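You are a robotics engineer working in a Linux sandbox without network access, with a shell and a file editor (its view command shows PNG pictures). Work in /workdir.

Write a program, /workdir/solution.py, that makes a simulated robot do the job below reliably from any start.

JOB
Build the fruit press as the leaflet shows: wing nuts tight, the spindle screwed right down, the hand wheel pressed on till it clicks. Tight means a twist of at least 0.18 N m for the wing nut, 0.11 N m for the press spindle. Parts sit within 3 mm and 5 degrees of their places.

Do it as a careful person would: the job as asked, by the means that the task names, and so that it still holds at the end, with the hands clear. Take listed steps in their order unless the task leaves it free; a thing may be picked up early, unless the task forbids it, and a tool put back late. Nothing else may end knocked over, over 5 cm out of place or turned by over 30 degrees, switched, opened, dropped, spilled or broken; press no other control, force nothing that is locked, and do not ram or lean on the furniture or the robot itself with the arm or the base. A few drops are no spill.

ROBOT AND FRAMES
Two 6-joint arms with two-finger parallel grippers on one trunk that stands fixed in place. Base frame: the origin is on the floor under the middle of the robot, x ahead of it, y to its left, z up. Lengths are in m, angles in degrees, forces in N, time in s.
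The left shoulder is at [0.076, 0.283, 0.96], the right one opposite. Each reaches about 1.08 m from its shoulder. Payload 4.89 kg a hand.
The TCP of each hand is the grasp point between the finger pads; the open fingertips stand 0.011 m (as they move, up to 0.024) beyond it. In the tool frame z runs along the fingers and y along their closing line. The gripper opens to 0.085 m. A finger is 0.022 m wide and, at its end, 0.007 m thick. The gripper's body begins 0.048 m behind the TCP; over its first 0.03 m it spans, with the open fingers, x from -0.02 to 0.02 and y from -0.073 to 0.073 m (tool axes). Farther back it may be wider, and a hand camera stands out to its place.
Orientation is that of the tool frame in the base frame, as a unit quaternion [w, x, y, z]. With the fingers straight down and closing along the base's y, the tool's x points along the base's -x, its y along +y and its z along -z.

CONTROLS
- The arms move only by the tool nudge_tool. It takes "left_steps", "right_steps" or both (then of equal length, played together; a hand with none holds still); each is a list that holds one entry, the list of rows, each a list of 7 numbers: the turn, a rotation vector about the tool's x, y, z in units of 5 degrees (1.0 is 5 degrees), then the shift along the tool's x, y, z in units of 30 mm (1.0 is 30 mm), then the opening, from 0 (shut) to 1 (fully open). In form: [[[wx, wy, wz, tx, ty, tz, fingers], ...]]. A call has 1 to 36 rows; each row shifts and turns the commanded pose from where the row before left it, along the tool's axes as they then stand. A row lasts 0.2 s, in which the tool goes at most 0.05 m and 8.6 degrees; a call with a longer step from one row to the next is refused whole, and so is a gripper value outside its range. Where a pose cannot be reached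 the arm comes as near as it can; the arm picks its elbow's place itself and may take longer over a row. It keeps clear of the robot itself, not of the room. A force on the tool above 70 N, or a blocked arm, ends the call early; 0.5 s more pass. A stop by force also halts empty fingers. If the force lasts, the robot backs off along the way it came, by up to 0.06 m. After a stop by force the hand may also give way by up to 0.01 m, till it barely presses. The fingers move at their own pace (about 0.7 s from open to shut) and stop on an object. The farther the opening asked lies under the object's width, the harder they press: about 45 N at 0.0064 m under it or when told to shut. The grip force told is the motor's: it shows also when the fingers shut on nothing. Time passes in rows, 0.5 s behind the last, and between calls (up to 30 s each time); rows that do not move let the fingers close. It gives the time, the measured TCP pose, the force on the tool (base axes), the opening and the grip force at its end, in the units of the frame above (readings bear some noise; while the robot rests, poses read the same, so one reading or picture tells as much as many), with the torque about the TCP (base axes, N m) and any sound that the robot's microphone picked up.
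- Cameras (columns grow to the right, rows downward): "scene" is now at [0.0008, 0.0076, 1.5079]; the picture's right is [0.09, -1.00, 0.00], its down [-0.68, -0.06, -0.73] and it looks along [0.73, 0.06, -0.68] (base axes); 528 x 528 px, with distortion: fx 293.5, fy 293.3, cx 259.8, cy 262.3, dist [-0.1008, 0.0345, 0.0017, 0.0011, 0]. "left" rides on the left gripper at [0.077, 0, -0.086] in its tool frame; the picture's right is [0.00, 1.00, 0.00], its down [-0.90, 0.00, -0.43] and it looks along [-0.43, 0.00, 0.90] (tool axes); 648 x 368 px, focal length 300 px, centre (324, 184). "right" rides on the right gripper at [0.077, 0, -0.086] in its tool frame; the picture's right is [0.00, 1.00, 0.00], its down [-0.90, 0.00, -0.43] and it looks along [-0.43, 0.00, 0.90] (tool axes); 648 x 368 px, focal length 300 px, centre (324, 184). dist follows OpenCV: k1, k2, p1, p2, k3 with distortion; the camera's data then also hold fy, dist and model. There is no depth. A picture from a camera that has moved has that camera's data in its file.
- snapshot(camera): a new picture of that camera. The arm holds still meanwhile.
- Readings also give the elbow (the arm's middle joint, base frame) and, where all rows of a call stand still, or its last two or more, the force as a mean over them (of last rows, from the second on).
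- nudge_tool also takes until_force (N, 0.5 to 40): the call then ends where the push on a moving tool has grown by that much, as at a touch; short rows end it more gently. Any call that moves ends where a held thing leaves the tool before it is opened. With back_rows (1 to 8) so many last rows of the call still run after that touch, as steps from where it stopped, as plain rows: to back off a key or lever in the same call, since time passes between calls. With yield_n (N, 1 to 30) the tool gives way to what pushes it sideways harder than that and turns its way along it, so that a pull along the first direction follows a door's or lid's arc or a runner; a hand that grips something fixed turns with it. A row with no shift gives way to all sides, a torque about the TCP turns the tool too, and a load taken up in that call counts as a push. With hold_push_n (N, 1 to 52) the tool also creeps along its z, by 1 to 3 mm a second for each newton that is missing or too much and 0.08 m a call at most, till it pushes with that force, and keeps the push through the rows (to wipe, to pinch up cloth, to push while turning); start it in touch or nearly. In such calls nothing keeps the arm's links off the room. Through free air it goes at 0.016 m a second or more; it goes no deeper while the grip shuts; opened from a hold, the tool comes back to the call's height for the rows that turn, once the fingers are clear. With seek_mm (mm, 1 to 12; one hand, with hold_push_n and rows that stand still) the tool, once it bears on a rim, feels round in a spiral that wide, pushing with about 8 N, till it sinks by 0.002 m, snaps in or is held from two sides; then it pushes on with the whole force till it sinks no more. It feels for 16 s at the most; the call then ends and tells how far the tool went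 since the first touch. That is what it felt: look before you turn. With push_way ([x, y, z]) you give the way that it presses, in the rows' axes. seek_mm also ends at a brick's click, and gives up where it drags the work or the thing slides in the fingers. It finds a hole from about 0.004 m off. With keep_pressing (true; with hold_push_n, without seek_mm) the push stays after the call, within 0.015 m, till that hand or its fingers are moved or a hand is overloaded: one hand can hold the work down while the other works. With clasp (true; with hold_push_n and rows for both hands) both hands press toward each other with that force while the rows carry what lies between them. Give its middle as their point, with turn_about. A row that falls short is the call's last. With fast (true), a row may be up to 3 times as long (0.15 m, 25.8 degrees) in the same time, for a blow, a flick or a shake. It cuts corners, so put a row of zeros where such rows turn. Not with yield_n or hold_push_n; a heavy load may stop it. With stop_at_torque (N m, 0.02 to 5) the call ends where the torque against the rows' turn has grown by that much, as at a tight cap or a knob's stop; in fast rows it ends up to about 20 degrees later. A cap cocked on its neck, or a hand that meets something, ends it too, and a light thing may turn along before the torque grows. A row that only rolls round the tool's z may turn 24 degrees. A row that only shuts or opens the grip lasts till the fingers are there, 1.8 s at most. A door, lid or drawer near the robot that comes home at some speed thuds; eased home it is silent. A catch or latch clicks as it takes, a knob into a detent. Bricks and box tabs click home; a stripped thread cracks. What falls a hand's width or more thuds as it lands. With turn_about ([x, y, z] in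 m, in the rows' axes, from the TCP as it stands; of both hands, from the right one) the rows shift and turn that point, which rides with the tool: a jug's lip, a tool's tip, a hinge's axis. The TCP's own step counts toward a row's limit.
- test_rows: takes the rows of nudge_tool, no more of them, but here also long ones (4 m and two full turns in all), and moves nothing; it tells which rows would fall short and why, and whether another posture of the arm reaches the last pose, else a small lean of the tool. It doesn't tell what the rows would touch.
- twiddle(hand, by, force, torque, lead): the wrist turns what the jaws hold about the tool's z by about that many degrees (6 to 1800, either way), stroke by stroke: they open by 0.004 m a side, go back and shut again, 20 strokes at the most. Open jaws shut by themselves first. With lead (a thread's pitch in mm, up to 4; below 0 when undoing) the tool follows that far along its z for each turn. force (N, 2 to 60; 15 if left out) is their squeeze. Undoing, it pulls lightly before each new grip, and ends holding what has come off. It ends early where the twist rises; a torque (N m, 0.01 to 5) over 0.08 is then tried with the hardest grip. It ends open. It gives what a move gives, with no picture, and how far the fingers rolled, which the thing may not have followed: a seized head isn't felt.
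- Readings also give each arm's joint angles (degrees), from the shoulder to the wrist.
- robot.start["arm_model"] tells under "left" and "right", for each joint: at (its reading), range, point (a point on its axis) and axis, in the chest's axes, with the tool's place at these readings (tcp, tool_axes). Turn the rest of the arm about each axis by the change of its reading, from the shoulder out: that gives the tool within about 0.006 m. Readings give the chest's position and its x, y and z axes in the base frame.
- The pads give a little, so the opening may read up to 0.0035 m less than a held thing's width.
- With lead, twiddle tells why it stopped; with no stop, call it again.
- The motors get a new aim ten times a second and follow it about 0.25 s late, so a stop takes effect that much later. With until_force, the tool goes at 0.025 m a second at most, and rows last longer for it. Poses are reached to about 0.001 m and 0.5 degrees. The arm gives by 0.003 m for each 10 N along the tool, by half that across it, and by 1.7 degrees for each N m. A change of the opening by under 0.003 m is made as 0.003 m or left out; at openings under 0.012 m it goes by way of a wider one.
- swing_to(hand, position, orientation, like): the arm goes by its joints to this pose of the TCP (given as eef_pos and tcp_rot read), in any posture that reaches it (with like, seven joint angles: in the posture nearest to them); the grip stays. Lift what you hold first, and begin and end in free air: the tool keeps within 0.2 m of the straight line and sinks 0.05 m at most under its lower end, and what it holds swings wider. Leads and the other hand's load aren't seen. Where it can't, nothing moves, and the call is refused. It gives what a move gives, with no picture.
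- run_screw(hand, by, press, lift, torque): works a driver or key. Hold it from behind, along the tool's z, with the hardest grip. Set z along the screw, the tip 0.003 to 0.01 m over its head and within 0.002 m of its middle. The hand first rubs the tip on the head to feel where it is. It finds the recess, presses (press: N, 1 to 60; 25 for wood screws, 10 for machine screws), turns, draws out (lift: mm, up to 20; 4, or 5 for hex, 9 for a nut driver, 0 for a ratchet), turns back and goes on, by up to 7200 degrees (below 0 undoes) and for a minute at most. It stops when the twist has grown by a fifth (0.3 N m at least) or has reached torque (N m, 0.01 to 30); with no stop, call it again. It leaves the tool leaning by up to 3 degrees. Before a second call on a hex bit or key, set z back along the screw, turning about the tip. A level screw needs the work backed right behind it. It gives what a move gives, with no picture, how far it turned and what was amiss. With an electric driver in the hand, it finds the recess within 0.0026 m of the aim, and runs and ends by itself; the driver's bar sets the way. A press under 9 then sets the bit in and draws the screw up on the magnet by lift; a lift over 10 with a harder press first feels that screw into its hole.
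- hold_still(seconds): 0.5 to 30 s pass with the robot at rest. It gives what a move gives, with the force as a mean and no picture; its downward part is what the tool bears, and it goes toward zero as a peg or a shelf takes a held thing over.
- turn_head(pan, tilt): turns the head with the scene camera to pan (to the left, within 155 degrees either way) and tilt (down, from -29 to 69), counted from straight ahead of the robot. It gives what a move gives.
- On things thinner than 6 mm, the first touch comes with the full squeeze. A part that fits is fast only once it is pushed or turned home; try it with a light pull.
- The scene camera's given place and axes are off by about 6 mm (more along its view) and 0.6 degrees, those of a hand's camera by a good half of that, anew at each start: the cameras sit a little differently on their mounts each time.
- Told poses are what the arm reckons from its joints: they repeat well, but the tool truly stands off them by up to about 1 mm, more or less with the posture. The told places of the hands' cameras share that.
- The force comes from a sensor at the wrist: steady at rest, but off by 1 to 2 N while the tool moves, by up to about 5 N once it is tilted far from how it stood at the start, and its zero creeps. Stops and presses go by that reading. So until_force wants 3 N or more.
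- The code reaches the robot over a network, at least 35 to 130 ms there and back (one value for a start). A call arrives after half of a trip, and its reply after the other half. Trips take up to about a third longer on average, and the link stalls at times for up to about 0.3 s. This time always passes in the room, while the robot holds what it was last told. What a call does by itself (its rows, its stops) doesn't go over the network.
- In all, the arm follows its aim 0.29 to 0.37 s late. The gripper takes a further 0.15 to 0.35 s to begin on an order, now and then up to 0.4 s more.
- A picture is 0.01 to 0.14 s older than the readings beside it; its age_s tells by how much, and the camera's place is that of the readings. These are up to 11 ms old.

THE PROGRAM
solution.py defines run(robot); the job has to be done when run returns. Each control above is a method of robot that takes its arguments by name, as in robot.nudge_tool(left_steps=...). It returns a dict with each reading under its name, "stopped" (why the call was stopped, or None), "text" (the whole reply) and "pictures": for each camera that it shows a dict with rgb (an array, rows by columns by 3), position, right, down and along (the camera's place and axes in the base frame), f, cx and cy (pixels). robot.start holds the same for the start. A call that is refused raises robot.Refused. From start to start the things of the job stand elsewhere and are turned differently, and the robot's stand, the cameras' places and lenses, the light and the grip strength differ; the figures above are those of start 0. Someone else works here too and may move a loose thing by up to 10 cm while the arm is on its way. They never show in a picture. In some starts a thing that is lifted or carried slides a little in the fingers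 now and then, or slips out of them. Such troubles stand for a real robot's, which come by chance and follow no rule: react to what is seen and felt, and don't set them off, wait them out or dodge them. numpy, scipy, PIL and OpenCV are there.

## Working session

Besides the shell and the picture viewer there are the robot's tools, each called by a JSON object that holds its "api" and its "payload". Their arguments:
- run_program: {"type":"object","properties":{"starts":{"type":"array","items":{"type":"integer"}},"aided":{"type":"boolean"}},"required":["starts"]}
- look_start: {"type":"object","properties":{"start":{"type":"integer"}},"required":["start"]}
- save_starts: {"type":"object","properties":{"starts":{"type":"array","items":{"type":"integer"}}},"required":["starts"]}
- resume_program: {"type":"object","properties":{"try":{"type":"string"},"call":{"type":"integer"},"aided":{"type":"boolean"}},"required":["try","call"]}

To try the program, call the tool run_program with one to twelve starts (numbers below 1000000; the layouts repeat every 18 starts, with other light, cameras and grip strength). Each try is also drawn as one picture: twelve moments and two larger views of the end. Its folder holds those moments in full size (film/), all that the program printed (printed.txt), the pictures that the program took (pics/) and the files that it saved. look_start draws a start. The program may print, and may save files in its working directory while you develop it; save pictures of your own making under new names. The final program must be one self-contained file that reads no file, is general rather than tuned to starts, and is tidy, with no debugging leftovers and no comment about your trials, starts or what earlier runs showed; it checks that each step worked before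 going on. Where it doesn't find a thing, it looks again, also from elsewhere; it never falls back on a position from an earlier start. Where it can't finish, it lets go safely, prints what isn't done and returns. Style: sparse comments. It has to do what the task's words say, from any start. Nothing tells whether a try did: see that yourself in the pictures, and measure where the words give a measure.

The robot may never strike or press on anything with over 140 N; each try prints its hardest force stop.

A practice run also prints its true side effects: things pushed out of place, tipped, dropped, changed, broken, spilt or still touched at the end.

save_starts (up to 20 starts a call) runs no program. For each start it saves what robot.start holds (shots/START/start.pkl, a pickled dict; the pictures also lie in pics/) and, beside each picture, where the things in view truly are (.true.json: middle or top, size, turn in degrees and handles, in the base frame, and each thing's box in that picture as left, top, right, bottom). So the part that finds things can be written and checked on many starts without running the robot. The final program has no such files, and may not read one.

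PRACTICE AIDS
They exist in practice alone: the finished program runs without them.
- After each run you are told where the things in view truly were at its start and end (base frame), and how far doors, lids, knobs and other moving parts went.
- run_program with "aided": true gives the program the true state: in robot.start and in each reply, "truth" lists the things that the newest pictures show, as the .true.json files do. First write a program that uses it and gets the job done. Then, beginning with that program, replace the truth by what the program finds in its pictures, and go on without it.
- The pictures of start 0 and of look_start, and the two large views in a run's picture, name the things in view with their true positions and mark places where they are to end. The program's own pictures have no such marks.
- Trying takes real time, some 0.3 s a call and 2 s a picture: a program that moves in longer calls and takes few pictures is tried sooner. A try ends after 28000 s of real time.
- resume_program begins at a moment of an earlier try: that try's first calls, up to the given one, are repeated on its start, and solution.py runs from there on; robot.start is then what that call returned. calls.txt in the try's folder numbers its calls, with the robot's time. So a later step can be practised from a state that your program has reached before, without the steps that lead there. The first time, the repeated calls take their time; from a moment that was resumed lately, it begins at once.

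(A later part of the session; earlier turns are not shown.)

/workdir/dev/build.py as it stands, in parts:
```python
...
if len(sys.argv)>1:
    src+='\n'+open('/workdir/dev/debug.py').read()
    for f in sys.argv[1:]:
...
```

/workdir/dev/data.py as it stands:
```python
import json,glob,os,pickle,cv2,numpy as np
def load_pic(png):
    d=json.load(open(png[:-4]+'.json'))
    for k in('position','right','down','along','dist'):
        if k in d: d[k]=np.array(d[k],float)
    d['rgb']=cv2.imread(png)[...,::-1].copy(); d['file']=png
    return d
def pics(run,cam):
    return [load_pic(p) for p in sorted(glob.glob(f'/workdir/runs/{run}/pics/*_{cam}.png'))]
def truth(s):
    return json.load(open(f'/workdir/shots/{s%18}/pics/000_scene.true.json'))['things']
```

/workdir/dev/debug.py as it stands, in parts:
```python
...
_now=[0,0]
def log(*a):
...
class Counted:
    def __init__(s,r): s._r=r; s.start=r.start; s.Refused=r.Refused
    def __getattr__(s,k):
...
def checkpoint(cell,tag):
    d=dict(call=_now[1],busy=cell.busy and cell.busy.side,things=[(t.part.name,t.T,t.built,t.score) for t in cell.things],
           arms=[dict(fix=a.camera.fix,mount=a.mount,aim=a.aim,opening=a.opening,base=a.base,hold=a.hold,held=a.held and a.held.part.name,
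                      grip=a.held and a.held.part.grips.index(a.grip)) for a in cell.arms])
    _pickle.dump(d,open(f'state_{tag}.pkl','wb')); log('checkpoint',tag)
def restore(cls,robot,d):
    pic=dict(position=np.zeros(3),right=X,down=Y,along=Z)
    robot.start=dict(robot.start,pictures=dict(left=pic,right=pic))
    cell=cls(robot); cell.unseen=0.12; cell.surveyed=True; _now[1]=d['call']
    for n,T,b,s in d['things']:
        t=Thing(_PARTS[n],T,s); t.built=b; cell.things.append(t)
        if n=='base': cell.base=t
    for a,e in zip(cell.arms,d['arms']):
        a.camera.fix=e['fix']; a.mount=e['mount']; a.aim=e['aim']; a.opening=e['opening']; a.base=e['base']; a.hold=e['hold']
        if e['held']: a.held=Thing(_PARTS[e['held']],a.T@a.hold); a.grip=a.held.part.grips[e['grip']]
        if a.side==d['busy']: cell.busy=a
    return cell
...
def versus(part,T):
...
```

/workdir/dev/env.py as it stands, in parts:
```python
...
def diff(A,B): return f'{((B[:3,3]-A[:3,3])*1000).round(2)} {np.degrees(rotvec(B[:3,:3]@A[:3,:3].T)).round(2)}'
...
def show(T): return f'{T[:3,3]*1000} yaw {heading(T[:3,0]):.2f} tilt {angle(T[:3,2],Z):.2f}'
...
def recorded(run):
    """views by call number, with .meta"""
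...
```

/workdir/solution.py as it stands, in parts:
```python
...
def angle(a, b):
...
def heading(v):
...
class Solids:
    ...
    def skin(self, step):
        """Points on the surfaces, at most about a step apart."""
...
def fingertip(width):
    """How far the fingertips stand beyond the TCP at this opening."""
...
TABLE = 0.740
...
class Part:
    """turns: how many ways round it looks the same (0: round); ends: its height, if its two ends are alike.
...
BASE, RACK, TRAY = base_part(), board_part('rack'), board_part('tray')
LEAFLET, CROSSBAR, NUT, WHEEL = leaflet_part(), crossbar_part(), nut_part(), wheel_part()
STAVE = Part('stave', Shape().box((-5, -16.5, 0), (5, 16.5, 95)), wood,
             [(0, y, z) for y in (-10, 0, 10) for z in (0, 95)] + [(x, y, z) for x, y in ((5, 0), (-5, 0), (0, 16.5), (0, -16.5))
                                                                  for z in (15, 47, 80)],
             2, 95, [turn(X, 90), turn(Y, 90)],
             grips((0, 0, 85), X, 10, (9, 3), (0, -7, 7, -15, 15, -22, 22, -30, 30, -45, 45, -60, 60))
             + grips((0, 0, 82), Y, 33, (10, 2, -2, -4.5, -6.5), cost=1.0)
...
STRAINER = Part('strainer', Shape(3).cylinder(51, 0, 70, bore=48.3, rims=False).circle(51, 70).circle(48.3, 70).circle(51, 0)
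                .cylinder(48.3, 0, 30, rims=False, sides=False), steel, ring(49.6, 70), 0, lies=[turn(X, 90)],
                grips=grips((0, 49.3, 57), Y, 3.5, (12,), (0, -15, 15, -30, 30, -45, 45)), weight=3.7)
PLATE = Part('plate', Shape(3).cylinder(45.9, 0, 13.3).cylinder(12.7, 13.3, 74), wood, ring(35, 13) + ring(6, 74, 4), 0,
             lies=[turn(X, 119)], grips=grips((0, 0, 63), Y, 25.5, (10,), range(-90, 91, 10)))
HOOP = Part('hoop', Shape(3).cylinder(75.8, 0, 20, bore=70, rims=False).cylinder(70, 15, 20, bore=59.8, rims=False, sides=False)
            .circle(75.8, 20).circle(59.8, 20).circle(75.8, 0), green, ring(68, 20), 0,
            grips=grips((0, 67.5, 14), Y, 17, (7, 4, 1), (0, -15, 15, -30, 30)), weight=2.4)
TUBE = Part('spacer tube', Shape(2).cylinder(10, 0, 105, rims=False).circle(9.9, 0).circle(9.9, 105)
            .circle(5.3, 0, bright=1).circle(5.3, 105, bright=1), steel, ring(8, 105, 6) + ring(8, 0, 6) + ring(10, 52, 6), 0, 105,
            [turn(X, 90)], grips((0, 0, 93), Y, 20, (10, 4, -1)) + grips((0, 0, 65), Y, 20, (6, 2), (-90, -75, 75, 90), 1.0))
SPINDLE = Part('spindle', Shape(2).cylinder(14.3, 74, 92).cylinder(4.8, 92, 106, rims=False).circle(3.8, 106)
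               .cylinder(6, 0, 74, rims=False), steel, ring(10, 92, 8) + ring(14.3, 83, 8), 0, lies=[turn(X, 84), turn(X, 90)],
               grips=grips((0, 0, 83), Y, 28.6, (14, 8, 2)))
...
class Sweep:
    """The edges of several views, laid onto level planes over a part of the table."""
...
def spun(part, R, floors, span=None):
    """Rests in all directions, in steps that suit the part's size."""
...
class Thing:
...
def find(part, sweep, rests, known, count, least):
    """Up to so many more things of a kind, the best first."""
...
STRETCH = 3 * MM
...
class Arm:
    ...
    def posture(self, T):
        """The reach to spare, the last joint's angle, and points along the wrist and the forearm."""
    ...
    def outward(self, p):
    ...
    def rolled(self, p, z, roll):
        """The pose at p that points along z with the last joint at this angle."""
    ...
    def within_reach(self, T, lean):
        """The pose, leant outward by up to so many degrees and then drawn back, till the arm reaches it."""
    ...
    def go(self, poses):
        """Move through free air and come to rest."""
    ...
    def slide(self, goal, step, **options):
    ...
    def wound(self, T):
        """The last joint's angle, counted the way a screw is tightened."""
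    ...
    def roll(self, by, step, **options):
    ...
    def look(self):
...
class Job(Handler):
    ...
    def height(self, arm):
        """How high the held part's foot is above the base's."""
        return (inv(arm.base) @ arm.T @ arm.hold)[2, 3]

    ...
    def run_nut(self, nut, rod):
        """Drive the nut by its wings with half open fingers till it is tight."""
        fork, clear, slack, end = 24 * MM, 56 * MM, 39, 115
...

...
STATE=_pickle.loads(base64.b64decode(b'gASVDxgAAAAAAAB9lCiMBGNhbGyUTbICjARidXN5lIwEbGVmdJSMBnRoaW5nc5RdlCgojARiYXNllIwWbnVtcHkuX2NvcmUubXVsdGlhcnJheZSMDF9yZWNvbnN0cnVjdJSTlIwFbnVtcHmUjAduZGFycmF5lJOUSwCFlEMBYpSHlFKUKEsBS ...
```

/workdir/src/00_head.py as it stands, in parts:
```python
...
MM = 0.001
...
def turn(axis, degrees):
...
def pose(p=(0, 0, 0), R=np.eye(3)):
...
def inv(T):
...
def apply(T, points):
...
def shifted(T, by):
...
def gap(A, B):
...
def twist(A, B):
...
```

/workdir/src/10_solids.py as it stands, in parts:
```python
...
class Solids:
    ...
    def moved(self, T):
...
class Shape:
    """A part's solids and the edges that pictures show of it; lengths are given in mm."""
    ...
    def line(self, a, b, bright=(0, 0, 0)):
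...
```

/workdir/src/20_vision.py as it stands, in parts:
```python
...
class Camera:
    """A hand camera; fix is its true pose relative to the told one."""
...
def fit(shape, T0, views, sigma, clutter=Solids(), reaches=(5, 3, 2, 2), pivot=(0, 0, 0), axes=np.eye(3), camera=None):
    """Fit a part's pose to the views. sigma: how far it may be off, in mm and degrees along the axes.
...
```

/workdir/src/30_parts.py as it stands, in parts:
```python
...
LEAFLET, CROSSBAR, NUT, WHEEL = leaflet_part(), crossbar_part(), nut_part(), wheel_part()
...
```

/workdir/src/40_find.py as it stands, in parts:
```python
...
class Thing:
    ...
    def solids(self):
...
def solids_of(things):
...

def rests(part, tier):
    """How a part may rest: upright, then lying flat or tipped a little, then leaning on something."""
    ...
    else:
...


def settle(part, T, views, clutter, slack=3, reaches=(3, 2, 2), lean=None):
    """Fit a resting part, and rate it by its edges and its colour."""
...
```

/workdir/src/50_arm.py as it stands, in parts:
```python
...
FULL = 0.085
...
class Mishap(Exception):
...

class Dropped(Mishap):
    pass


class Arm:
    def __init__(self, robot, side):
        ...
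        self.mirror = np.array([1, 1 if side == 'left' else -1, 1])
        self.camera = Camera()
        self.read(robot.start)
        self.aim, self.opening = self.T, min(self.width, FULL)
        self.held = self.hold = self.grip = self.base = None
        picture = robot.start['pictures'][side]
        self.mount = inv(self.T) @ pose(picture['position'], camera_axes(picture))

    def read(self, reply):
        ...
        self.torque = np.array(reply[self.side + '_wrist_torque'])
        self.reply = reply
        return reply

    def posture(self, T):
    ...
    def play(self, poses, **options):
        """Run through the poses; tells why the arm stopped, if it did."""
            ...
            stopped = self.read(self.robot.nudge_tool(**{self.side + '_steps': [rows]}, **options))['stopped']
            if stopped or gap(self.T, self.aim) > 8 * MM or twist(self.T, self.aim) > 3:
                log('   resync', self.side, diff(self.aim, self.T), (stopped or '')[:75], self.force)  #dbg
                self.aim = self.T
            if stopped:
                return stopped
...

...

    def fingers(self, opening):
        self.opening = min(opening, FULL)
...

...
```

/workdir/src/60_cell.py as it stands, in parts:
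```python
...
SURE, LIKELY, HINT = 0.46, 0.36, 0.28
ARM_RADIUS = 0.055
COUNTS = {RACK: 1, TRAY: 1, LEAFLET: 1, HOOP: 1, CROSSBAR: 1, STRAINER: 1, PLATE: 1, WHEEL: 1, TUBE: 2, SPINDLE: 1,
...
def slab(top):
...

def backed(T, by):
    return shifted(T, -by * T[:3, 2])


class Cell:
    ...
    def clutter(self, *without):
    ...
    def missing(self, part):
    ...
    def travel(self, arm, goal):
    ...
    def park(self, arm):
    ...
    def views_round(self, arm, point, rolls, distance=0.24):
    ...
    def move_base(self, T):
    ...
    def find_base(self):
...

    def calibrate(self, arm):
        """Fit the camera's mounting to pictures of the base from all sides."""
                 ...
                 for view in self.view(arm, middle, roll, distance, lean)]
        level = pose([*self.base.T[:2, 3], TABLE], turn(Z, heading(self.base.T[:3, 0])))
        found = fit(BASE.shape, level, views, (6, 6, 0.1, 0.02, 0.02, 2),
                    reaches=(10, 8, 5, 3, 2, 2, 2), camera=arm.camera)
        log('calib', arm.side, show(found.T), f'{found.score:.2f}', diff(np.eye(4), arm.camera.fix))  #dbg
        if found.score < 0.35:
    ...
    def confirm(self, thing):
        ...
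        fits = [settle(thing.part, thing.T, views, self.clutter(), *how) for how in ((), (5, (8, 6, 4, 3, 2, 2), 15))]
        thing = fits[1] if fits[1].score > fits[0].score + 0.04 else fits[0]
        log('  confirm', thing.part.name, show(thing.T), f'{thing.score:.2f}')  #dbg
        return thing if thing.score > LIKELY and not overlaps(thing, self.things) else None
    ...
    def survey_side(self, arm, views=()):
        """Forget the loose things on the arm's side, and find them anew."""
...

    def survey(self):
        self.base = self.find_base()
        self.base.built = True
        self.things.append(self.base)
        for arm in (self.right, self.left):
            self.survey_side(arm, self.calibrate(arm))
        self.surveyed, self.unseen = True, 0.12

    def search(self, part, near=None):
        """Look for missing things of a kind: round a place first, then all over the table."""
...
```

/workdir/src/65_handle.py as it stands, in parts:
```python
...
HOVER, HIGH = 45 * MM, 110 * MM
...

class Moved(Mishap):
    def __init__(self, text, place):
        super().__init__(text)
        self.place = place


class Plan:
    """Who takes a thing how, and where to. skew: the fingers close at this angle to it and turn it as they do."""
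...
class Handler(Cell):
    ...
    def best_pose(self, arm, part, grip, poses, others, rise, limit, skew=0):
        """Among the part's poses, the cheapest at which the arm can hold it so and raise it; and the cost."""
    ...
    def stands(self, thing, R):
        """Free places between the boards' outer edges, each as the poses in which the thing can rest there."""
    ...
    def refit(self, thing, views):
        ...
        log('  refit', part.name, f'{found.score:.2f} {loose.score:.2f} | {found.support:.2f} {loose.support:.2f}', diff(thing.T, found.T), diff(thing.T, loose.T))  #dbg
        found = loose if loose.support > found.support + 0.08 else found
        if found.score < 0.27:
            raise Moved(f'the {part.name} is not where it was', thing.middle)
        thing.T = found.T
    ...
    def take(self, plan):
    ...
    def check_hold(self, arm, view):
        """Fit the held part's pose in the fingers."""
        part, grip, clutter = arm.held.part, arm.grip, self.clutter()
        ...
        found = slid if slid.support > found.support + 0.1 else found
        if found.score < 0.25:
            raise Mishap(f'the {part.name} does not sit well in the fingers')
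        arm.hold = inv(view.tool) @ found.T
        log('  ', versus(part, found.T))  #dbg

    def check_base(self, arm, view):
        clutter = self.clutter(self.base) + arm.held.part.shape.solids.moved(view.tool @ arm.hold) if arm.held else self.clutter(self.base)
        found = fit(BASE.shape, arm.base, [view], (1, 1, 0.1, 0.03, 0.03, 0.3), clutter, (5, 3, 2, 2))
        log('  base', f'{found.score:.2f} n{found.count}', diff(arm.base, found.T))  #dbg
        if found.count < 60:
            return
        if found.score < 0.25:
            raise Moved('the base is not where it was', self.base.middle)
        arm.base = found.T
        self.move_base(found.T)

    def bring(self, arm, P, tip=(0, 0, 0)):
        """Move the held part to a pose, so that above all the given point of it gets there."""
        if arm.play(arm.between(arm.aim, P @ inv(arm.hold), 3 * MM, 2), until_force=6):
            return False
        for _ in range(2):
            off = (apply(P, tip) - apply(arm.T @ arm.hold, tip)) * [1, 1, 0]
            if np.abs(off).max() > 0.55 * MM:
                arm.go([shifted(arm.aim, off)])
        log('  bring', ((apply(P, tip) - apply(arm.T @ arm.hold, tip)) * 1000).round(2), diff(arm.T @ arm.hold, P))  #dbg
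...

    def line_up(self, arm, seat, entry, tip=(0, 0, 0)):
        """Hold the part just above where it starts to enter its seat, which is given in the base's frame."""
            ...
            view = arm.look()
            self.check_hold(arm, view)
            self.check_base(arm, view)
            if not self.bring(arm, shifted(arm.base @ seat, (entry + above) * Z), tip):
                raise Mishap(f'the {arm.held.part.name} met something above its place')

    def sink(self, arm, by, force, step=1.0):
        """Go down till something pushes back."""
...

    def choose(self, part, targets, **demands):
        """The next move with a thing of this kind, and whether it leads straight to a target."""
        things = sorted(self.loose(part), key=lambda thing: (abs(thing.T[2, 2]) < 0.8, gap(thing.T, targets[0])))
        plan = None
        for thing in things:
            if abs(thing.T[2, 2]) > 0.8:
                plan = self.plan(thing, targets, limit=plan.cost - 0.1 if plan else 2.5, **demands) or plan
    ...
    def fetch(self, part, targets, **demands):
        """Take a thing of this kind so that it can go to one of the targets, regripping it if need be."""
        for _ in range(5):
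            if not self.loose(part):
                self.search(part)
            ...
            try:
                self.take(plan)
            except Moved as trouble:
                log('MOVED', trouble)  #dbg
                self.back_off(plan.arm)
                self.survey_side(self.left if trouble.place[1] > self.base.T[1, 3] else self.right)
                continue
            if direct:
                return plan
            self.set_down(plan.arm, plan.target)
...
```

View /workdir/tmp/a.png

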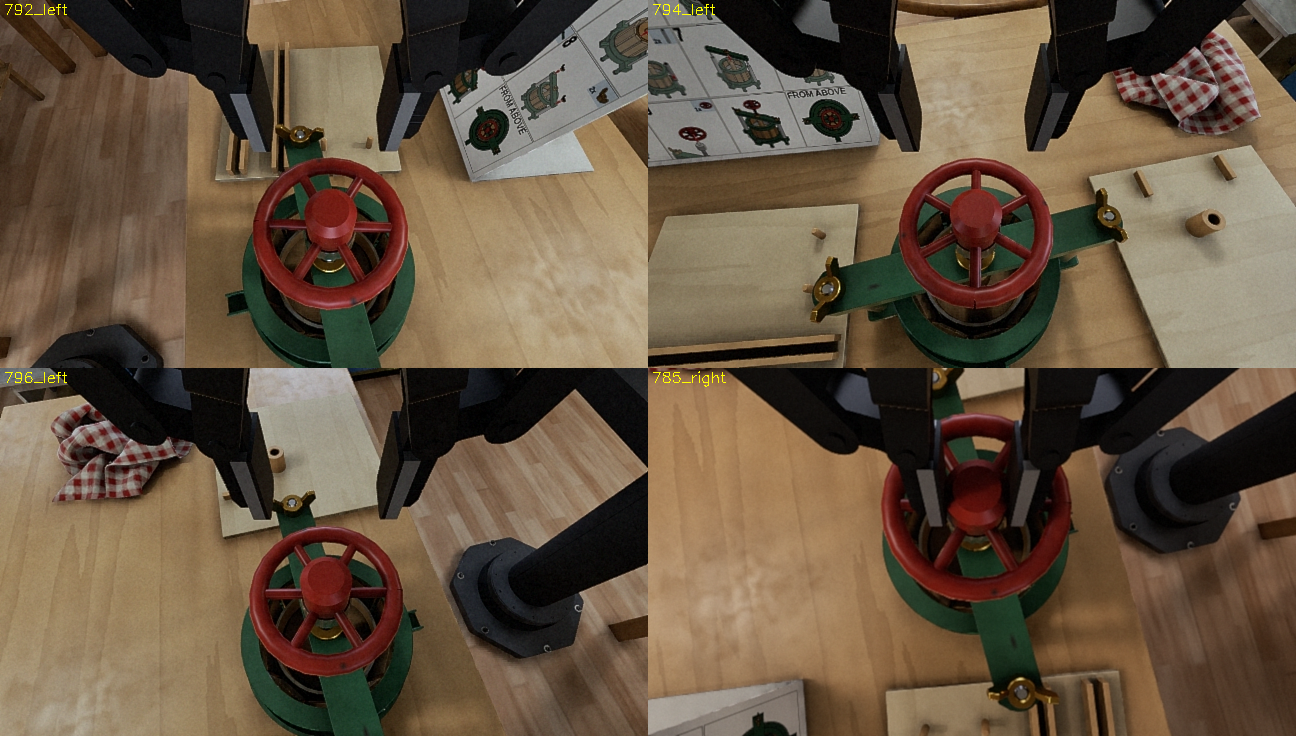

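```bash
cd /workdir; cat > tmp/n1.py <<'E'
exec(open('/workdir/dev/env.py').read())
R=recorded('016_start12'); V=[R[548],R[550]]
th=min((t for t in V[0].things if t.part is NUT),key=lambda t:t.T[2,3]); cl=solids_of(t for t in V[0].things if t is not th)
print(show(th.T)); print([(t['centre'],t['yaw'],t['tilt']) for t in truth(12) if t['name']=='wing nut'])
for views in (V[:1],V):
  out=[]
  for dx,dy,a in itertools.product((-3,0,3),(-3,0,3),(-10,0,10)):
    T=pose(th.T[:3,3]+np.array([dx,dy,0])*MM,turn(Z,a)@th.T[:3,:3])
    f=fit(NUT.shape,T,views,(2,2,0.5,0.7,0.7,5),cl,(4,3,2,2),NUT.middle); out.append((round(f.score,2),round(f.support,2),diff(th.T,f.T)))
  for o in sorted(out)[::-1][:5]: print(o)
  f=fit(NUT.shape,th.T,views,(3,3,3,8,8,8),cl,(9,6,4,3,2,2),NUT.middle); print('free',f.score,f.support,diff(th.T,f.T))
E
python tmp/n1.py; grep -n "wing nut" runs/012_start12/log.txt | head
```

```text
[780.0665 -61.4104 739.701 ] yaw 179.01 tilt 2.98
[]
(np.float64(0.36), np.float64(0.52), '[ 2.11  2.44 -0.03] [ 0.04 -0.04 -0.24]')
(np.float64(0.36), np.float64(0.51), '[ 2.    2.49 -0.03] [-0.04 -0.01 -0.58]')
(np.float64(0.36), np.float64(0.5), '[ 1.96  1.78 -0.02] [  0.02  -0.01 -10.45]')
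(np.float64(0.36), np.float64(0.48), '[ 2.61 -0.41 -0.02] [ 0.05 -0.03  8.95]')
(np.float64(0.34), np.float64(0.47), '[ 1.82  2.23 -0.  ] [ 0.03  0.03 11.96]')
free 0.4343032189958704 0.5653092302785562 [1.79 4.93 0.83] [16.99 -0.24 -0.75]
(np.float64(0.46), np.float64(0.62), '[ 1.61  2.13 -0.04] [ 0.39 -0.01  2.72]')
(np.float64(0.45), np.float64(0.58), '[1.7  1.63 0.06] [ 0.06 -0.    1.56]')
(np.float64(0.42), np.float64(0.59), '[ 1.78  2.44 -0.07] [-0.04  0.05 -0.69]')
(np.float64(0.42), np.float64(0.59), '[ 1.76  2.43 -0.06] [-0.06  0.06 -0.7 ]')
(np.float64(0.39), np.float64(0.55), '[ 1.57  1.56 -0.01] [ 0.19 -0.03  4.83]')
free 0.47831748698882076 0.6097380766390815 [ 1.79  4.94 -0.81] [13.07 -0.88 -4.61]
16:149 #58   found 0 wing nut [783.4 -58.4 738.7] y1.7 t1.7 0.44
18:182 #69   confirm wing nut [780.1 -61.4 739.7] y-1.0 t3.0 0.39
19:182 #69   found 0 wing nut [814.8 -101.8 750.1] y88.7 t1.2 0.39
22:210 #78   confirm wing nut [814.4 -103.1 750.2] y90.4 t0.7 0.56
```

```bash
cd /workdir; python - <<'E'
def sub(p,a,b):
    s=open(p).read(); assert s.count(a)==1,(p,a,s.count(a)); open(p,'w').write(s.replace(a,b))
sub('src/40_find.py','''def rests(part, tier):''','''def joined(things, T):
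    """Upright things as one shape in the frame T."""
    shape = Shape(3)
    for thing in things:
        P, own = inv(T) @ thing.T, thing.part.shape
        shape.solids += own.solids.moved(P)
        ways = (own.edges[:, 3:].reshape(-1, 3) @ P[:3, :3].T).reshape(-1, 6)
        shape.edges = np.vstack([shape.edges, np.c_[apply(P, own.edges[:, :3]), ways]])
        shape.outlines += [(apply(P, [*at, 0])[:2], r, heights * P[2, 2] + P[2, 3]) for at, r, heights in own.outlines]
    return shape


def scattered(thing, count):
    """Poses a few mm and degrees round a thing's, on the same level."""
    luck = np.random.default_rng(0)
    spin = 0.025 / thing.part.radius * 8
    return [pose(thing.middle + luck.normal(0, 2.5 * MM, 3) * [1, 1, 0], turn(Z, luck.normal(0, spin))) @ shifted(thing.T, -thing.middle)
            for _ in range(count)]


def rests(part, tier):''')
sub('src/60_cell.py','''        thing = fits[1] if fits[1].score > fits[0].score + 0.04 else fits[0]
''','''        if max(found.score for found in fits) < 0.55:
            fits += [settle(thing.part, T, views, self.clutter()) for T in scattered(thing, 16)]
        thing = max(fits, key=lambda found: found.score - 0.04 * (found is fits[1]))
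''')
sub('src/65_handle.py','''        found = loose if loose.support > found.support + 0.08 else found
''','''        if max(found.score, loose.score) < 0.45:
            loose = max([loose] + [fit(part.shape, T, views, (2, 2, 0.5, 0.7, 0.7, 5), clutter, (4, 3, 2, 2), part.middle)
                                   for T in scattered(thing, 20)], key=lambda f: f.support)
            log('  scattered', f'{loose.score:.2f} {loose.support:.2f}', diff(thing.T, loose.T))  #dbg
        found = loose if loose.support > found.support + 0.08 else found
''')

# --- arm
sub('src/50_arm.py','''class Dropped(Mishap):
    pass


''','')
sub('src/50_arm.py','''        self.camera = Camera()
        self.read(robot.start)
        self.aim, self.opening = self.T, min(self.width, FULL)
        self.held = self.hold = self.grip = self.base = None
''','''        self.camera, self.heard = Camera(), ''
        self.held = self.hold = self.grip = self.base = None
        self.read(robot.start)
        self.aim, self.opening = self.T, min(self.width, FULL)
''')
sub('src/50_arm.py','''        self.reply = reply
        return reply
''','''        self.heard += ''.join(line for line in reply['text'].splitlines() if line.startswith('heard'))
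        if 'heard' in reply['text']: log('  HEARD', [line for line in reply['text'].splitlines() if 'heard' in line])  #dbg
        self.reply = reply  #dbg
        return reply

    @property
    def emptied(self):
        return self.held is not None and self.width < max(self.grip.width - 5 * MM, 0.3 * self.grip.width)
''')
sub('src/50_arm.py','''            if stopped or gap(self.T, self.aim) > 8 * MM or twist(self.T, self.aim) > 3:
                log('   resync', self.side, diff(self.aim, self.T), (stopped or '')[:75], self.force)  #dbg
                self.aim = self.T
''','''            if stopped or 'hold_push_n' in options or gap(self.T, self.aim) > 8 * MM or twist(self.T, self.aim) > 3:
                log('   resync', self.side, diff(self.aim, self.T), (stopped or '')[:95], self.force)  #dbg
                self.aim = self.T
            if self.emptied:
                raise Mishap(f'the {self.held.part.name} slipped out of the fingers')
''')
sub('src/50_arm.py','''    def fingers(self, opening):''','''    def push_down(self, force, **options):
        self.play([self.aim] * 14, hold_push_n=force, push_way=(-self.aim[2, :3]).tolist(), **options)
        log('  push', force, options, self.force, [l[:200] for l in self.reply['text'].splitlines() if not l.startswith(('left', 'right', 'chest', 'head', 'time'))])  #dbg

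    def twiddle(self, **options):
        reply = self.read(self.robot.twiddle(hand=self.side, **options))
        self.aim, self.opening = self.T, self.width
        return reply['stopped'] or ''

    def fingers(self, opening):''')
E
grep -n "Dropped" src/*.py; python - <<'E'
import pickle
d=pickle.load(open('/workdir/shots/0/start.pkl','rb')); print([k for k in d])
E
```

```text
['stopped', 'text', 'time', 'left_eef_pos', 'left_tcp_rot', 'left_contact_force', 'left_wrist_torque', 'left_width', 'left_gripper_force', 'left_joint angles', 'left_elbow', 'right_eef_pos', 'right_tcp_rot', 'right_contact_force', 'right_wrist_torque', 'right_width', 'right_gripper_force', 'right_joint angles', 'right_elbow', 'chest position', 'chest axes', 'head pan, tilt', 'pictures', 'arm_model']
```

```bash
cd /workdir; python - <<'E'
def sub(p,a,b):
    s=open(p).read(); assert s.count(a)==1,(p,a,s.count(a)); open(p,'w').write(s.replace(a,b))
def between(p,a,b,new):
    s=open(p).read(); i=s.index(a); j=s.index(b,i); open(p,'w').write(s[:i]+new+s[j:])
sub('src/60_cell.py','''    def calibrate(self, arm):''','''    def relocate_base(self):
        """Find the base anew, with what stands in it."""
        press = Part('press', joined([thing for thing in self.things if thing.built], self.base.T), green, BASE.paint / MM)
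        here, yaw = self.base.middle, heading(self.base.T[:3, 0])
        self.unseen = max(LOOSE_HEIGHT, press.skin[:, 2].max() + 0.01)
        views = self.views_round(self.busy or self.left, here, (-130, -45, 45, 130), 0.35)
        self.unseen = LOOSE_HEIGHT
        sweep = Sweep(views, here - 0.25, here + 0.25, 1.5 * MM)
        for found in find(press, sweep, spun(press, np.eye(3), [TABLE], (yaw - 45, yaw + 45)), [], 1, 0.25):
            log('relocated', diff(self.base.T, found.T), found.score)  #dbg
            self.move_base(levelled(found.T, TABLE))
            self.left.base = self.right.base = self.base.T
            return
        raise Mishap('the base was not found again')

    def calibrate(self, arm):''')
sub('src/60_cell.py','''        level = pose([*self.base.T[:2, 3], TABLE], turn(Z, heading(self.base.T[:3, 0])))
        found = fit(BASE.shape, level, views, (6, 6, 0.1, 0.02, 0.02, 2),
''','''        found = fit(BASE.shape, levelled(self.base.T, TABLE), views, (6, 6, 0.1, 0.02, 0.02, 2),
''')
sub('src/60_cell.py','ARM_RADIUS = 0.055','ARM_RADIUS, LOOSE_HEIGHT = 0.055, 0.12')
sub('src/60_cell.py','self.surveyed, self.unseen = True, 0.12','self.surveyed, self.unseen = True, LOOSE_HEIGHT')
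sub('src/60_cell.py','''def backed(T, by):''','''def levelled(T, height):
    return pose([*T[:2, 3], height], turn(Z, heading(T[:3, 0])))


def backed(T, by):''')
sub('src/60_cell.py','''    def survey(self):
        self.base = self.find_base()
        self.base.built = True
        self.things.append(self.base)
''','''    def resurvey(self, place):
        self.survey_side(self.left if place[1] > self.base.T[1, 3] else self.right)

    def survey(self):
        self.base = self.find_base()
        self.base.built, self.things = True, [self.base]
''')
p='src/65_handle.py'
sub(p,'''class Plan:''','''class BaseMoved(Mishap):
    pass


class Plan:''')
sub(p,'''        """Fit the held part's pose in the fingers."""''','''        """Fit the held part's pose in the fingers; tells whether that worked."""''')
sub(p,'''        if found.score < 0.25:
            raise Mishap(f'the {part.name} does not sit well in the fingers')
        arm.hold = inv(view.tool) @ found.T
        log('  ', versus(part, found.T))  #dbg
''','''        log('  ', versus(part, found.T))  #dbg
        if found.score >= 0.25:
            arm.hold = inv(view.tool) @ found.T
        return found.score >= 0.25
''')
between(p,'    def check_base(self','    def bring(','''    def check_base(self, arm, view):
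        frame = [thing for thing in self.things if thing.built and thing.part in (BASE, CROSSBAR)]
        shape, clutter = joined(frame, self.base.T), self.clutter(*frame)
        if arm.held:
            clutter += arm.held.part.shape.solids.moved(view.tool @ arm.hold)
        found, loose = (fit(shape, arm.base, [view], (mm, mm, 0.1, 0.03, 0.03, degrees), clutter, reaches)
                        for mm, degrees, reaches in ((1, 0.3, (5, 3, 2, 2)), (4, 2, (12, 8, 5, 3, 2, 2))))
        log('  base', f'{found.score:.2f} {loose.score:.2f} n{found.count}', diff(arm.base, found.T), diff(arm.base, loose.T))  #dbg
        found = loose if loose.score > found.score + 0.1 else found
        if found.count < 60:
            return
        if found.score < 0.3:
            raise BaseMoved('the base is not where it was')
        for other in self.arms:
            if other is arm or gap(other.base, found.T) > 3 * MM or twist(other.base, found.T) > 1:
                other.base = found.T
        self.move_base(found.T)

''')
sub(p,'''            self.check_hold(arm, view)
            self.check_base(arm, view)
''','''            if not self.check_hold(arm, view):
                raise Mishap(f'the {arm.held.part.name} does not sit well in the fingers')
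            self.check_base(arm, view)
''')
between(p,'    def bring(','    def line_up(','''    def bring(self, arm, P):
        """Move the held part to a pose; tells whether the way was free."""
        if arm.play(arm.between(arm.aim, P @ inv(arm.hold), 3 * MM, 2), until_force=6):
            return False
        for _ in range(2):
            off = (P - arm.T @ arm.hold)[:3, 3] * [1, 1, 0]
            if np.abs(off).max() > 0.55 * MM:
                arm.go([shifted(arm.aim, off)])
        log('  bring', diff(arm.T @ arm.hold, P))  #dbg
        return True

''')
sub(p,'def line_up(self, arm, seat, entry, tip=(0, 0, 0)):','def line_up(self, arm, seat, entry):')
sub(p,'(entry + above) * Z), tip):','(entry + above) * Z)):')
between(p,'    def sink(','    def choose(','''    def sink(self, arm, by, force):
        """Go down to a floor that is expected so far below, till it pushes back."""
        goal = shifted(arm.aim, -(by + (4 + 0.8 * force) * MM) * Z)
        stopped = arm.slide(goal, (2 if by > 0.05 else 1) * MM, until_force=force)
        log('  sink', f'{by * 1000:.0f}', force, bool(stopped), arm.force, arm.torque, 'z', f'{((arm.T @ arm.hold)[2, 3] - TABLE) * 1000:.1f}')  #dbg

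    def release(self, arm):
        thing, arm.held = arm.held, None
        thing.T = arm.T @ arm.hold
        self.things.append(thing)
        arm.fingers(arm.grip.width + 9 * MM)
        self.back_off(arm)
        return thing

    def back_off(self, arm):
        arm.go([arm.within_reach(T, 10) for T in arm.between(arm.aim, backed(arm.aim, HOVER), 7 * MM)])

    def set_down(self, arm, P):
        self.travel(arm, arm.within_reach(shifted(P, 0.03 * Z) @ inv(arm.hold), 10))
        if self.check_hold(arm, arm.look()):
            if self.bring(arm, shifted(P, 5 * MM * Z)):
                self.sink(arm, 5 * MM, 3)
            self.release(arm).T = P
        else:
            self.sink(arm, 0.06, 3)
            self.things.remove(self.release(arm))
            self.resurvey(P[:3, 3])

    def put_away(self, arm):
        """Set the held thing down at a free place."""
        thing, part, others = arm.held, arm.held.part, self.clutter() + slab(TABLE)
        thing.T = arm.T @ arm.hold
        for R in (np.eye(3), *part.lies):
            for poses in itertools.islice(self.stands(thing, R), 300):
                P = self.best_pose(arm, part, arm.grip, [P @ S for P in poses for S in part.alike], others, 0.03, 2.0)[1]
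                if P is not None:
                    return self.set_down(arm, P)
        raise Mishap(f'there is no free place for the {part.name}')

''')
sub(p,'''            try:
                self.take(plan)
            except Moved as trouble:
                log('MOVED', trouble)  #dbg
                self.back_off(plan.arm)
                self.survey_side(self.left if trouble.place[1] > self.base.T[1, 3] else self.right)
                continue
''','''            self.take(plan)
''')
sub(p,'''        for _ in range(5):
            if not self.loose(part):''','''        for _ in range(4):
            if not self.loose(part):''')
sub(p,'''class Moved(Mishap):
    def __init__(self, text, place):
        super().__init__(text)
        self.place = place


''','')
s=open(p).read()
import re
s=re.sub(r"raise Moved\((f'[^']*'), thing\.middle\)",r"raise Mishap(\1)",s); assert 'raise Moved' not in s
open(p,'w').write(s)
E
cat > src/70_job.py <<'E'


# ---------------------------------------------------------------- the job

NUT_TORQUE, SPINDLE_TORQUE, SPINDLE_LEAD = 0.34, 0.2, 4.0
ATTEMPTS = 6


class Seat:
    """A part's place in the base's frame. Heights of its foot in mm: mouth, where it starts to enter;
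    rest, where it is let go; home, where it ends."""

    def __init__(self, part, mouth, rest, home, forces, at=np.eye(4), finish=None, grips=None):
        self.part, self.forces, self.finish, self.grips = part, forces, finish, grips
        self.mouth, self.rest, self.home = mouth * MM, rest * MM, home * MM
        self.at = at
        self.thing = None

    def poses(self, height):
        turns = range(0, 180, 15) if self.part is NUT else [0]
        return [self.at @ pose(height * Z, turn(Z, a)) for a in turns]


class Job(Handler):
    def __init__(self, robot):
        super().__init__(robot)
        self.troubles = (Mishap, robot.Refused)
        pockets = [pose(R=turn(Z, 36 * k)) @ pose(0.062 * X) for k in (0, 9, 1, 8, 2, 7, 3, 6, 4, 5)]
        rods = [pose(y * Y) for y in (-0.108, 0.108)]
        by_the_body = [grip for grip in NUT.grips if grip.width == 18 * MM]
        self.seats = [Seat(STRAINER, 58.5, 38, 38, (6, 12)),
                      *(Seat(STAVE, 58.5, 38.5, 38.5, (8, 14), at) for at in pockets),
                      Seat(PLATE, 110, 74, 74, (4, 8)),
                      Seat(HOOP, 134, 126, 118.5, (5, 10)),
                      *(Seat(TUBE, 187, 51.5, 51.5, (8, 12), at) for at in rods),
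                      Seat(CROSSBAR, 187, 157, 157, (8, 14)),
                      *(Seat(NUT, 187, 182.5, 175, (3, 5), at, self.run_nut, by_the_body) for at in rods),
                      Seat(SPINDLE, 185, 165, 149, (4, 7), finish=self.run_spindle),
                      Seat(WHEEL, 255, 244.5, 241, (4, 6), finish=self.press_wheel)]

    def height(self, arm):
        """How high the held part's foot is above the base's."""
        return (inv(arm.base) @ arm.T @ arm.hold)[2, 3]

    def push_in(self, arm, seat):
        """Lower the held part, feeling for the opening where it lands on the rim; tells whether it went in."""
        for force in (*seat.forces, seat.forces[-1]):
            self.sink(arm, self.height(arm) - seat.rest, force)
            if self.height(arm) > max(seat.mouth - 3 * MM, seat.rest + 2.5 * MM):
                arm.push_down(8, seek_mm=4)
            if self.height(arm) < seat.rest + 2.5 * MM:
                return True
        return False

    def lift_out(self, arm, by):
        path = [arm.within_reach(T, 10) for T in arm.between(arm.aim, shifted(arm.aim, by * Z), 3 * MM)]
        return not arm.play(path + path[-1:], until_force=arm.held.part.weight + 9)

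    def insert(self, seat):
        entry = seat.mouth - seat.rest
        plan = self.fetch(seat.part, [self.base.T @ P for P in seat.poses(seat.rest)], entry=entry, grips=seat.grips)
        arm, place = plan.arm, inv(self.base.T) @ plan.target
        for _ in range(3):
            self.line_up(arm, place, entry)
            if self.push_in(arm, seat) or not self.lift_out(arm, seat.mouth + 0.012 - self.height(arm)):
                break
        else:
            raise Mishap(f'the {seat.part.name} did not go in')
        if seat.part is NUT:
            self.start_thread(arm)
        seat.thing = arm.held
        self.release(arm)

    def locate(self, thing, P, views):
        """Fit a part that should be at a pose, but may have stuck above it."""
        part, clutter = thing.part, self.clutter(thing)
        found = fit(part.shape, P, views, (1, 1, 1, 0.7, 0.7, 2), clutter, (4, 3, 2, 2), part.middle)
        others = [fit(part.shape, T, views, (2.5, 2.5, 3, 3, 3, 3), clutter, (7, 5, 3, 2, 2), part.middle)
                  for T in (thing.T, *(shifted(P, mm * MM * Z) for mm in (0, 4, 9, 15, 21)))]
        other = max(others, key=lambda f: f.support)
        log('  locate', part.name, f'{found.score:.2f} {other.score:.2f} | {found.support:.2f} {other.support:.2f} n{found.count}', diff(P, found.T), diff(P, other.T), versus(part, P))  #dbg
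        return other if other.support > found.support + 0.07 else found

    def inspect(self, seat, height):
        """Whether the seat's part is seen to sit at this height. If not, it counts as loose or lost."""
        thing, part, arm = seat.thing, seat.part, self.busy
        views = [arm.look()]
        self.check_base(arm, views[0])
        P = arm.base @ min((P @ S for P in seat.poses(height) for S in part.alike), key=lambda P: twist(arm.base @ P, thing.T))
        for closer in (False, True):
            if closer:
                views = self.views_round(arm, Thing(part, P).top, (-130, -45, 45, 130), 0.17)
            found = self.locate(thing, P, views)
            off = apply(found.T, part.middle) - apply(P, part.middle)
            thing.built = found.score > 0.3 and np.linalg.norm(off) < 2.5 * MM and angle(found.T[:3, 2], P[:3, 2]) < 3.5
            if thing.built:
                thing.T = levelled(found.T, P[2, 3])
                return True
        log('NOT SEATED', part.name)  #dbg
        thing.T, seat.thing = found.T, None
        if found.score < LIKELY:
            self.things.remove(thing)
            self.resurvey(thing.middle)
        return False

    def upright(self, arm, tip, width, wound=0):
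        """The most upright pose with the fingertips' middle at a point of the base's frame."""
        tip = apply(arm.base, tip)
        for lean in range(30):
            z = turn(np.cross(arm.outward(tip), Z), lean) @ -Z
            T = arm.rolled(tip - z * fingertip(width), z, -wound * arm.mirror[1])
            if arm.posture(T)[0] > STRETCH:
                break
        return T

    def come_over(self, tip, opening):
        """Bring the hand that stands most upright there over a point of the base's frame."""
        arm = min(self.arms, key=lambda arm: self.upright(arm, tip, opening)[2, 2] + 0.001 * (arm is not self.busy))
        arm.opening = opening
        self.travel(arm, arm.within_reach(backed(self.upright(arm, tip, opening), HOVER), 12))
        return arm

    def start_thread(self, arm):
        """Give the held nut its first turn under a light push."""
        foot = (arm.T @ arm.hold)[:3, 3]
        turned = [pose(foot - 1.5 * MM * Z, turn(Z, -a)) @ shifted(arm.aim, -foot) for a in range(0, 61, 5)]
        arm.play(list(itertools.takewhile(arm.reaches, turned)), stop_at_torque=0.2)
        log('  started', arm.force, arm.torque, self.height(arm))  #dbg

    def sight(self, arm, seat):
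        """Follow the seat's part on its way down the thread; tells the height of its foot."""
        thing, view = seat.thing, arm.look()
        self.check_base(arm, view)
        foot = np.r_[(arm.base @ seat.at)[:2, 3], thing.T[2, 3]]
        starts = [pose(foot, turn(Z, heading(thing.T[:3, 0]) + a)) for a in range(0, 180, 15)] if thing.part is NUT else \
            [pose([*foot[:2], TABLE + height]) for height in np.linspace(seat.home, seat.rest, 5)]
        fits = [fit(thing.part.shape, T, [view], (0.7, 0.7, 2, 0.1, 0.1, 8), self.clutter(thing)) for T in starts]
        found = max(fits, key=lambda f: f.score + 0.05 * (f is fits[0]))
        log('  sight', show(found.T), f'{found.score:.2f}', fits.index(found), diff(pose(foot), pose(found.T[:3, 3])))  #dbg
        if found.score < 0.3:
            raise Mishap(f'the {thing.part.name} is not seen on its thread')
        thing.T = found.T
        return found.T[2, 3] - arm.base[2, 3]

    def run_nut(self, seat):
        """Drive the nut by its wings with half open fingers till it is tight."""
        fork, clear, slack, end = 24 * MM, 56 * MM, 39, 115
        nut, tip = seat.thing, seat.at[:3, 3] + (seat.home + 9 * MM) * Z
        arm = self.come_over(tip, clear)
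        self.sight(arm, seat)
        for _ in range(24):
            T = self.upright(arm, tip, fork)
            start = (heading(T[:3, 0]) - heading(nut.T[:3, 0]) + 160) % 180 - 160
            arm.roll(start - arm.wound(arm.aim), 22)
            arm.go([arm.within_reach(P, 12) for P in arm.between(arm.aim, T @ pose(R=turn(Z, start)), 5 * MM)])
            arm.fingers(fork)
            idle = arm.torque[2]
            stopped = arm.roll(end - start, 12, stop_at_torque=0.1)
            while (stopped or arm.torque[2] - idle > 0.1) and arm.torque[2] - idle < NUT_TORQUE and arm.wound(arm.aim) < end + 40:
                arm.roll(4, 2)
            tight = arm.torque[2] - idle >= NUT_TORQUE
            log('  stroke', f'{start:.0f} {arm.wound(arm.aim):.0f} {arm.torque[2] - idle:.2f}', bool(stopped), arm.force)  #dbg
            nut.T = pose(nut.T[:3, 3], turn(Z, heading(arm.aim[:3, 0]) + slack))
            arm.fingers(clear)
            height = self.sight(arm, seat)
            if tight:
                self.back_off(arm)
                return height < seat.home + 2.5 * MM
        raise Mishap('the wing nut does not get tight')

    def run_spindle(self, seat):
        collar, width = 76 * MM, 28.6 * MM
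        arm = self.come_over((seat.rest + collar) * Z, 45 * MM)
        height = self.sight(arm, seat)
        for _ in range(3):
            goal = self.upright(arm, (height + collar) * Z, width)
            arm.go([arm.within_reach(T, 12) for T in arm.between(arm.aim, goal, 4 * MM)])
            stopped = arm.twiddle(by=1800, force=15, torque=SPINDLE_TORQUE, lead=SPINDLE_LEAD)
            log('  twiddle', [l[:200] for l in arm.reply['text'].splitlines() if not l.startswith(('left', 'right', 'chest', 'head', 'time'))], arm.force)  #dbg
            height = self.sight(arm, seat)
            if 'torque' in stopped and height < seat.home + 3 * MM:
                self.back_off(arm)
                return True
        raise Mishap('the spindle does not get tight')

    def press_wheel(self, seat):
        """Press on the wheel's cap with shut fingers till it clicks."""
        cap = (seat.rest + 29.3 * MM) * Z
        arm = self.come_over(cap, 0)
        self.check_base(arm, arm.look())
        arm.go([arm.within_reach(T, 12) for T in arm.between(arm.aim, self.upright(arm, cap + 6 * MM * Z, 0), 5 * MM)])
        self.sink(arm, 6 * MM, 4)
        for force in (30, 52):
            if not self.clicked():
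                arm.push_down(force)
        self.back_off(arm)
        arm.fingers(FULL)
        return self.clicked() and self.inspect(seat, seat.home)

    def clicked(self):
        return any(word in arm.heard for arm in self.arms for word in ('snap', 'click'))

    def recover(self, trouble, seat):
        """Free the hand, and learn anew where things are."""
        log('TROUBLE', repr(trouble))  #dbg
        arm = self.busy or self.left
        place = arm.T[:3, 3]
        if arm.held and not arm.emptied:
            self.lift_out(arm, 0.03)
            if isinstance(trouble, BaseMoved):
                self.relocate_base()
            self.put_away(arm)
            return
        lost, arm.held = arm.held, None
        arm.fingers(max(arm.opening, arm.width + 9 * MM * (arm.opening == 0)))
        self.back_off(arm)
        if isinstance(trouble, BaseMoved):
            self.relocate_base()
        elif lost and np.linalg.norm((arm.T @ arm.hold - arm.base @ seat.at)[:2, 3]) < 0.03:
            seat.thing, lost.T = lost, arm.T @ arm.hold
            self.things.append(lost)
        elif seat.thing is None:
            self.resurvey(place)
            if lost and self.missing(lost.part):
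                self.search(lost.part, place)

    def complete(self, seat):
        if seat.thing is None:
            self.left.heard = self.right.heard = ''
            self.insert(seat)
        if not seat.thing.built and not self.inspect(seat, seat.rest if seat.finish else seat.home):
            return False
        return seat.finish is None or seat.finish(seat)

    def persist(self, step, seat=None):
        trouble = None
        for _ in range(ATTEMPTS):
            try:
                if trouble and seat:
                    self.recover(trouble, seat)
                trouble = None
                if step():
                    return
            except self.troubles as error:
                trouble = error
        raise trouble or Mishap(f'the {seat.part.name} does not stay in its place')

    def build(self):
        self.persist(lambda: self.survey() or True)
        checkpoint(self, 'survey')  #dbg
        while self.seats:
            seat = self.seats[0]
            self.persist(lambda: self.complete(seat), seat)
            self.seats.pop(0)
            checkpoint(self, 20 - len(self.seats))  #dbg

    def leave(self):
        """Let go of what is held and take the hands away."""
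        arm = self.busy
        if arm is None:
            return
        if arm.held and not arm.emptied:
            self.put_away(arm)
        arm.held = None
        arm.fingers(max(arm.opening, arm.width + 9 * MM))
        self.park(arm)


def run(robot):
    job = Job(robot)
    for stage in (job.build, job.leave):
        try:
            stage()
        except job.troubles as trouble:
            print(f'Stopped: {trouble}.')
    if job.seats:
        print('Not done:', ', '.join(seat.part.name for seat in job.seats))
    else:
        print('The press is built.')
E
python - <<'E'
def sub(p,a,b):
    s=open(p).read(); assert s.count(a)==1,(p,a,s.count(a)); open(p,'w').write(s.replace(a,b))
p='/workdir/dev/debug.py'
sub(p,"d=dict(call=_now[1],","d=dict(call=_now[1],left=len(cell.seats),")
sub(p,"    for n,T,b,s in d['things']:","    cell.seats=cell.seats[len(cell.seats)-d['left']:]\n    for n,T,b,s in d['things']:")
sub(p,"open(f'state_{tag}.pkl','wb')); log('checkpoint',tag)","open(f'state_{tag}.pkl','wb')); log('checkpoint',tag,'-'*20)")
sub(p,"s._r=r; s.start=r.start; s.Refused=r.Refused","s._r=r; s.start=r.start; s.Refused=r.Refused")
E
cat > tmp/full.py <<'E'
_run=run
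@guarded
def run(robot):
    if 'STATE' in globals():
        job=restore(Job,robot,STATE); Job.survey=lambda s:None; globals()['Job']=lambda robot:job
    _run(robot)
E
python dev/build.py tmp/full.py; python -m pyflakes solution.py 2>/dev/null | head
```

```text
1875 lines
```

```bash
cd /workdir; cat > dev/ed.py <<'E'
def sub(p,a,b):
    p='/workdir/src/'+p if '/' not in p else p
    s=open(p).read(); assert s.count(a)==1,(p,a,s.count(a)); open(p,'w').write(s.replace(a,b))
def between(p,a,b,new):
    p='/workdir/src/'+p if '/' not in p else p
    s=open(p).read(); i=s.index(a); j=s.index(b,i); open(p,'w').write(s[:i]+new+s[j:])
E
python - <<'E'
exec(open('/workdir/dev/ed.py').read())
sub('65_handle.py','''        plan = None
        for thing in things:
            if abs(thing.T[2, 2]) > 0.8:''','''        things = [thing for thing in things if gap(thing.T, targets[0]) < 0.04] or things
        plan = None
        for thing in things:
            if abs(thing.T[2, 2]) > 0.8:''')
sub('70_job.py','''        if found.score < 0.3:
            raise Mishap(f'the {thing.part.name} is not seen on its thread')''','''        if found.score < 0.3:
            self.things.remove(thing)
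            seat.thing = None
            raise Mishap(f'the {thing.part.name} is not seen on its thread')''')
import pickle
d=pickle.load(open('/workdir/runs/012_start12/state_tubes.pkl','rb')); d['left']=5; pickle.dump(d,open('/workdir/tmp/s.pkl','wb'))
E
python dev/build.py tmp/full.py tmp/s.pkl
```

```text
call 444
1881 lines
```

{"api": "resume_program", "payload": {"try": "012_start12", "call": 444, "aided": true}}

```text
start 12: the program ran to its end; ended at 1843 s after 304 calls; force stops 0; side effects: none; picture: runs/020_start12/film.png
truly, at the start (base frame, m): press base middle [0.771, 0.128, 0.834], turned -87.0 degrees; oak stave middle [0.695, 0.531, 0.797], turned -90.0 degrees; oak stave middle [0.695, 0.478, 0.797], turned -90.0 degrees; oak stave middle [0.801, 0.584, 0.787], turned 20.0 degrees; oak stave middle [0.971, 0.328, 0.787], turned -133.0 degrees; oak stave middle [0.637, 0.316, 0.787], turned 139.0 degrees; oak stave middle [0.745, 0.622, 0.787], turned 157.0 degrees; oak stave middle [0.73, 0.58, 0.787], turned 72.0 degrees; oak stave middle [0.76, 0.425, 0.797], turned -90.0 degrees; oak stave middle [0.627, 0.176, 0.787], turned 111.0 degrees; oak stave middle [0.955, 0.196, 0.787], turned 101.0 degrees; pulp strainer middle [0.682, -0.134, 0.785], turned -90.0 degrees; top hoop middle [0.858, 0.47, 0.76], turned -90.0 degrees; pressing plate middle [0.645, -0.32, 0.787], turned -50.0 degrees; crossbar middle [0.867, -0.204, 0.776], turned -90.0 degrees; spacer tube middle [0.825, 0.335, 0.802], turned -90.0 degrees
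truly, at the end (base frame, m): press base middle [0.771, 0.128, 0.834], turned -88.0 degrees; oak stave middle [0.767, 0.069, 0.825], turned 164.0 degrees; oak stave middle [0.832, 0.167, 0.825], turned 129.0 degrees; oak stave middle [0.8, 0.188, 0.825], turned -16.0 degrees; oak stave middle [0.722, 0.126, 0.825], turned 92.0 degrees; oak stave middle [0.845, 0.132, 0.825], turned 92.0 degrees; oak stave middle [0.762, 0.187, 0.825], turned -159.0 degrees; oak stave middle [0.735, 0.091, 0.825], turned -52.0 degrees; oak stave middle [0.835, 0.094, 0.825], turned -124.0 degrees; oak stave middle [0.732, 0.163, 0.825], turned -124.0 degrees; pulp strainer middle [0.784, 0.128, 0.813], turned -87.0 degrees; top hoop middle [0.784, 0.129, 0.869], turned -125.0 degrees; pressing plate middle [0.782, 0.128, 0.851], turned -18.0 degrees; crossbar middle [0.784, 0.13, 0.911], turned -88.0 degrees; spacer tube middle [0.789, 0.021, 0.844], turned -111.0 degrees; spacer tube middle [0.78, 0.237, 0.844], turned -94.0 degrees
The press is built.
```

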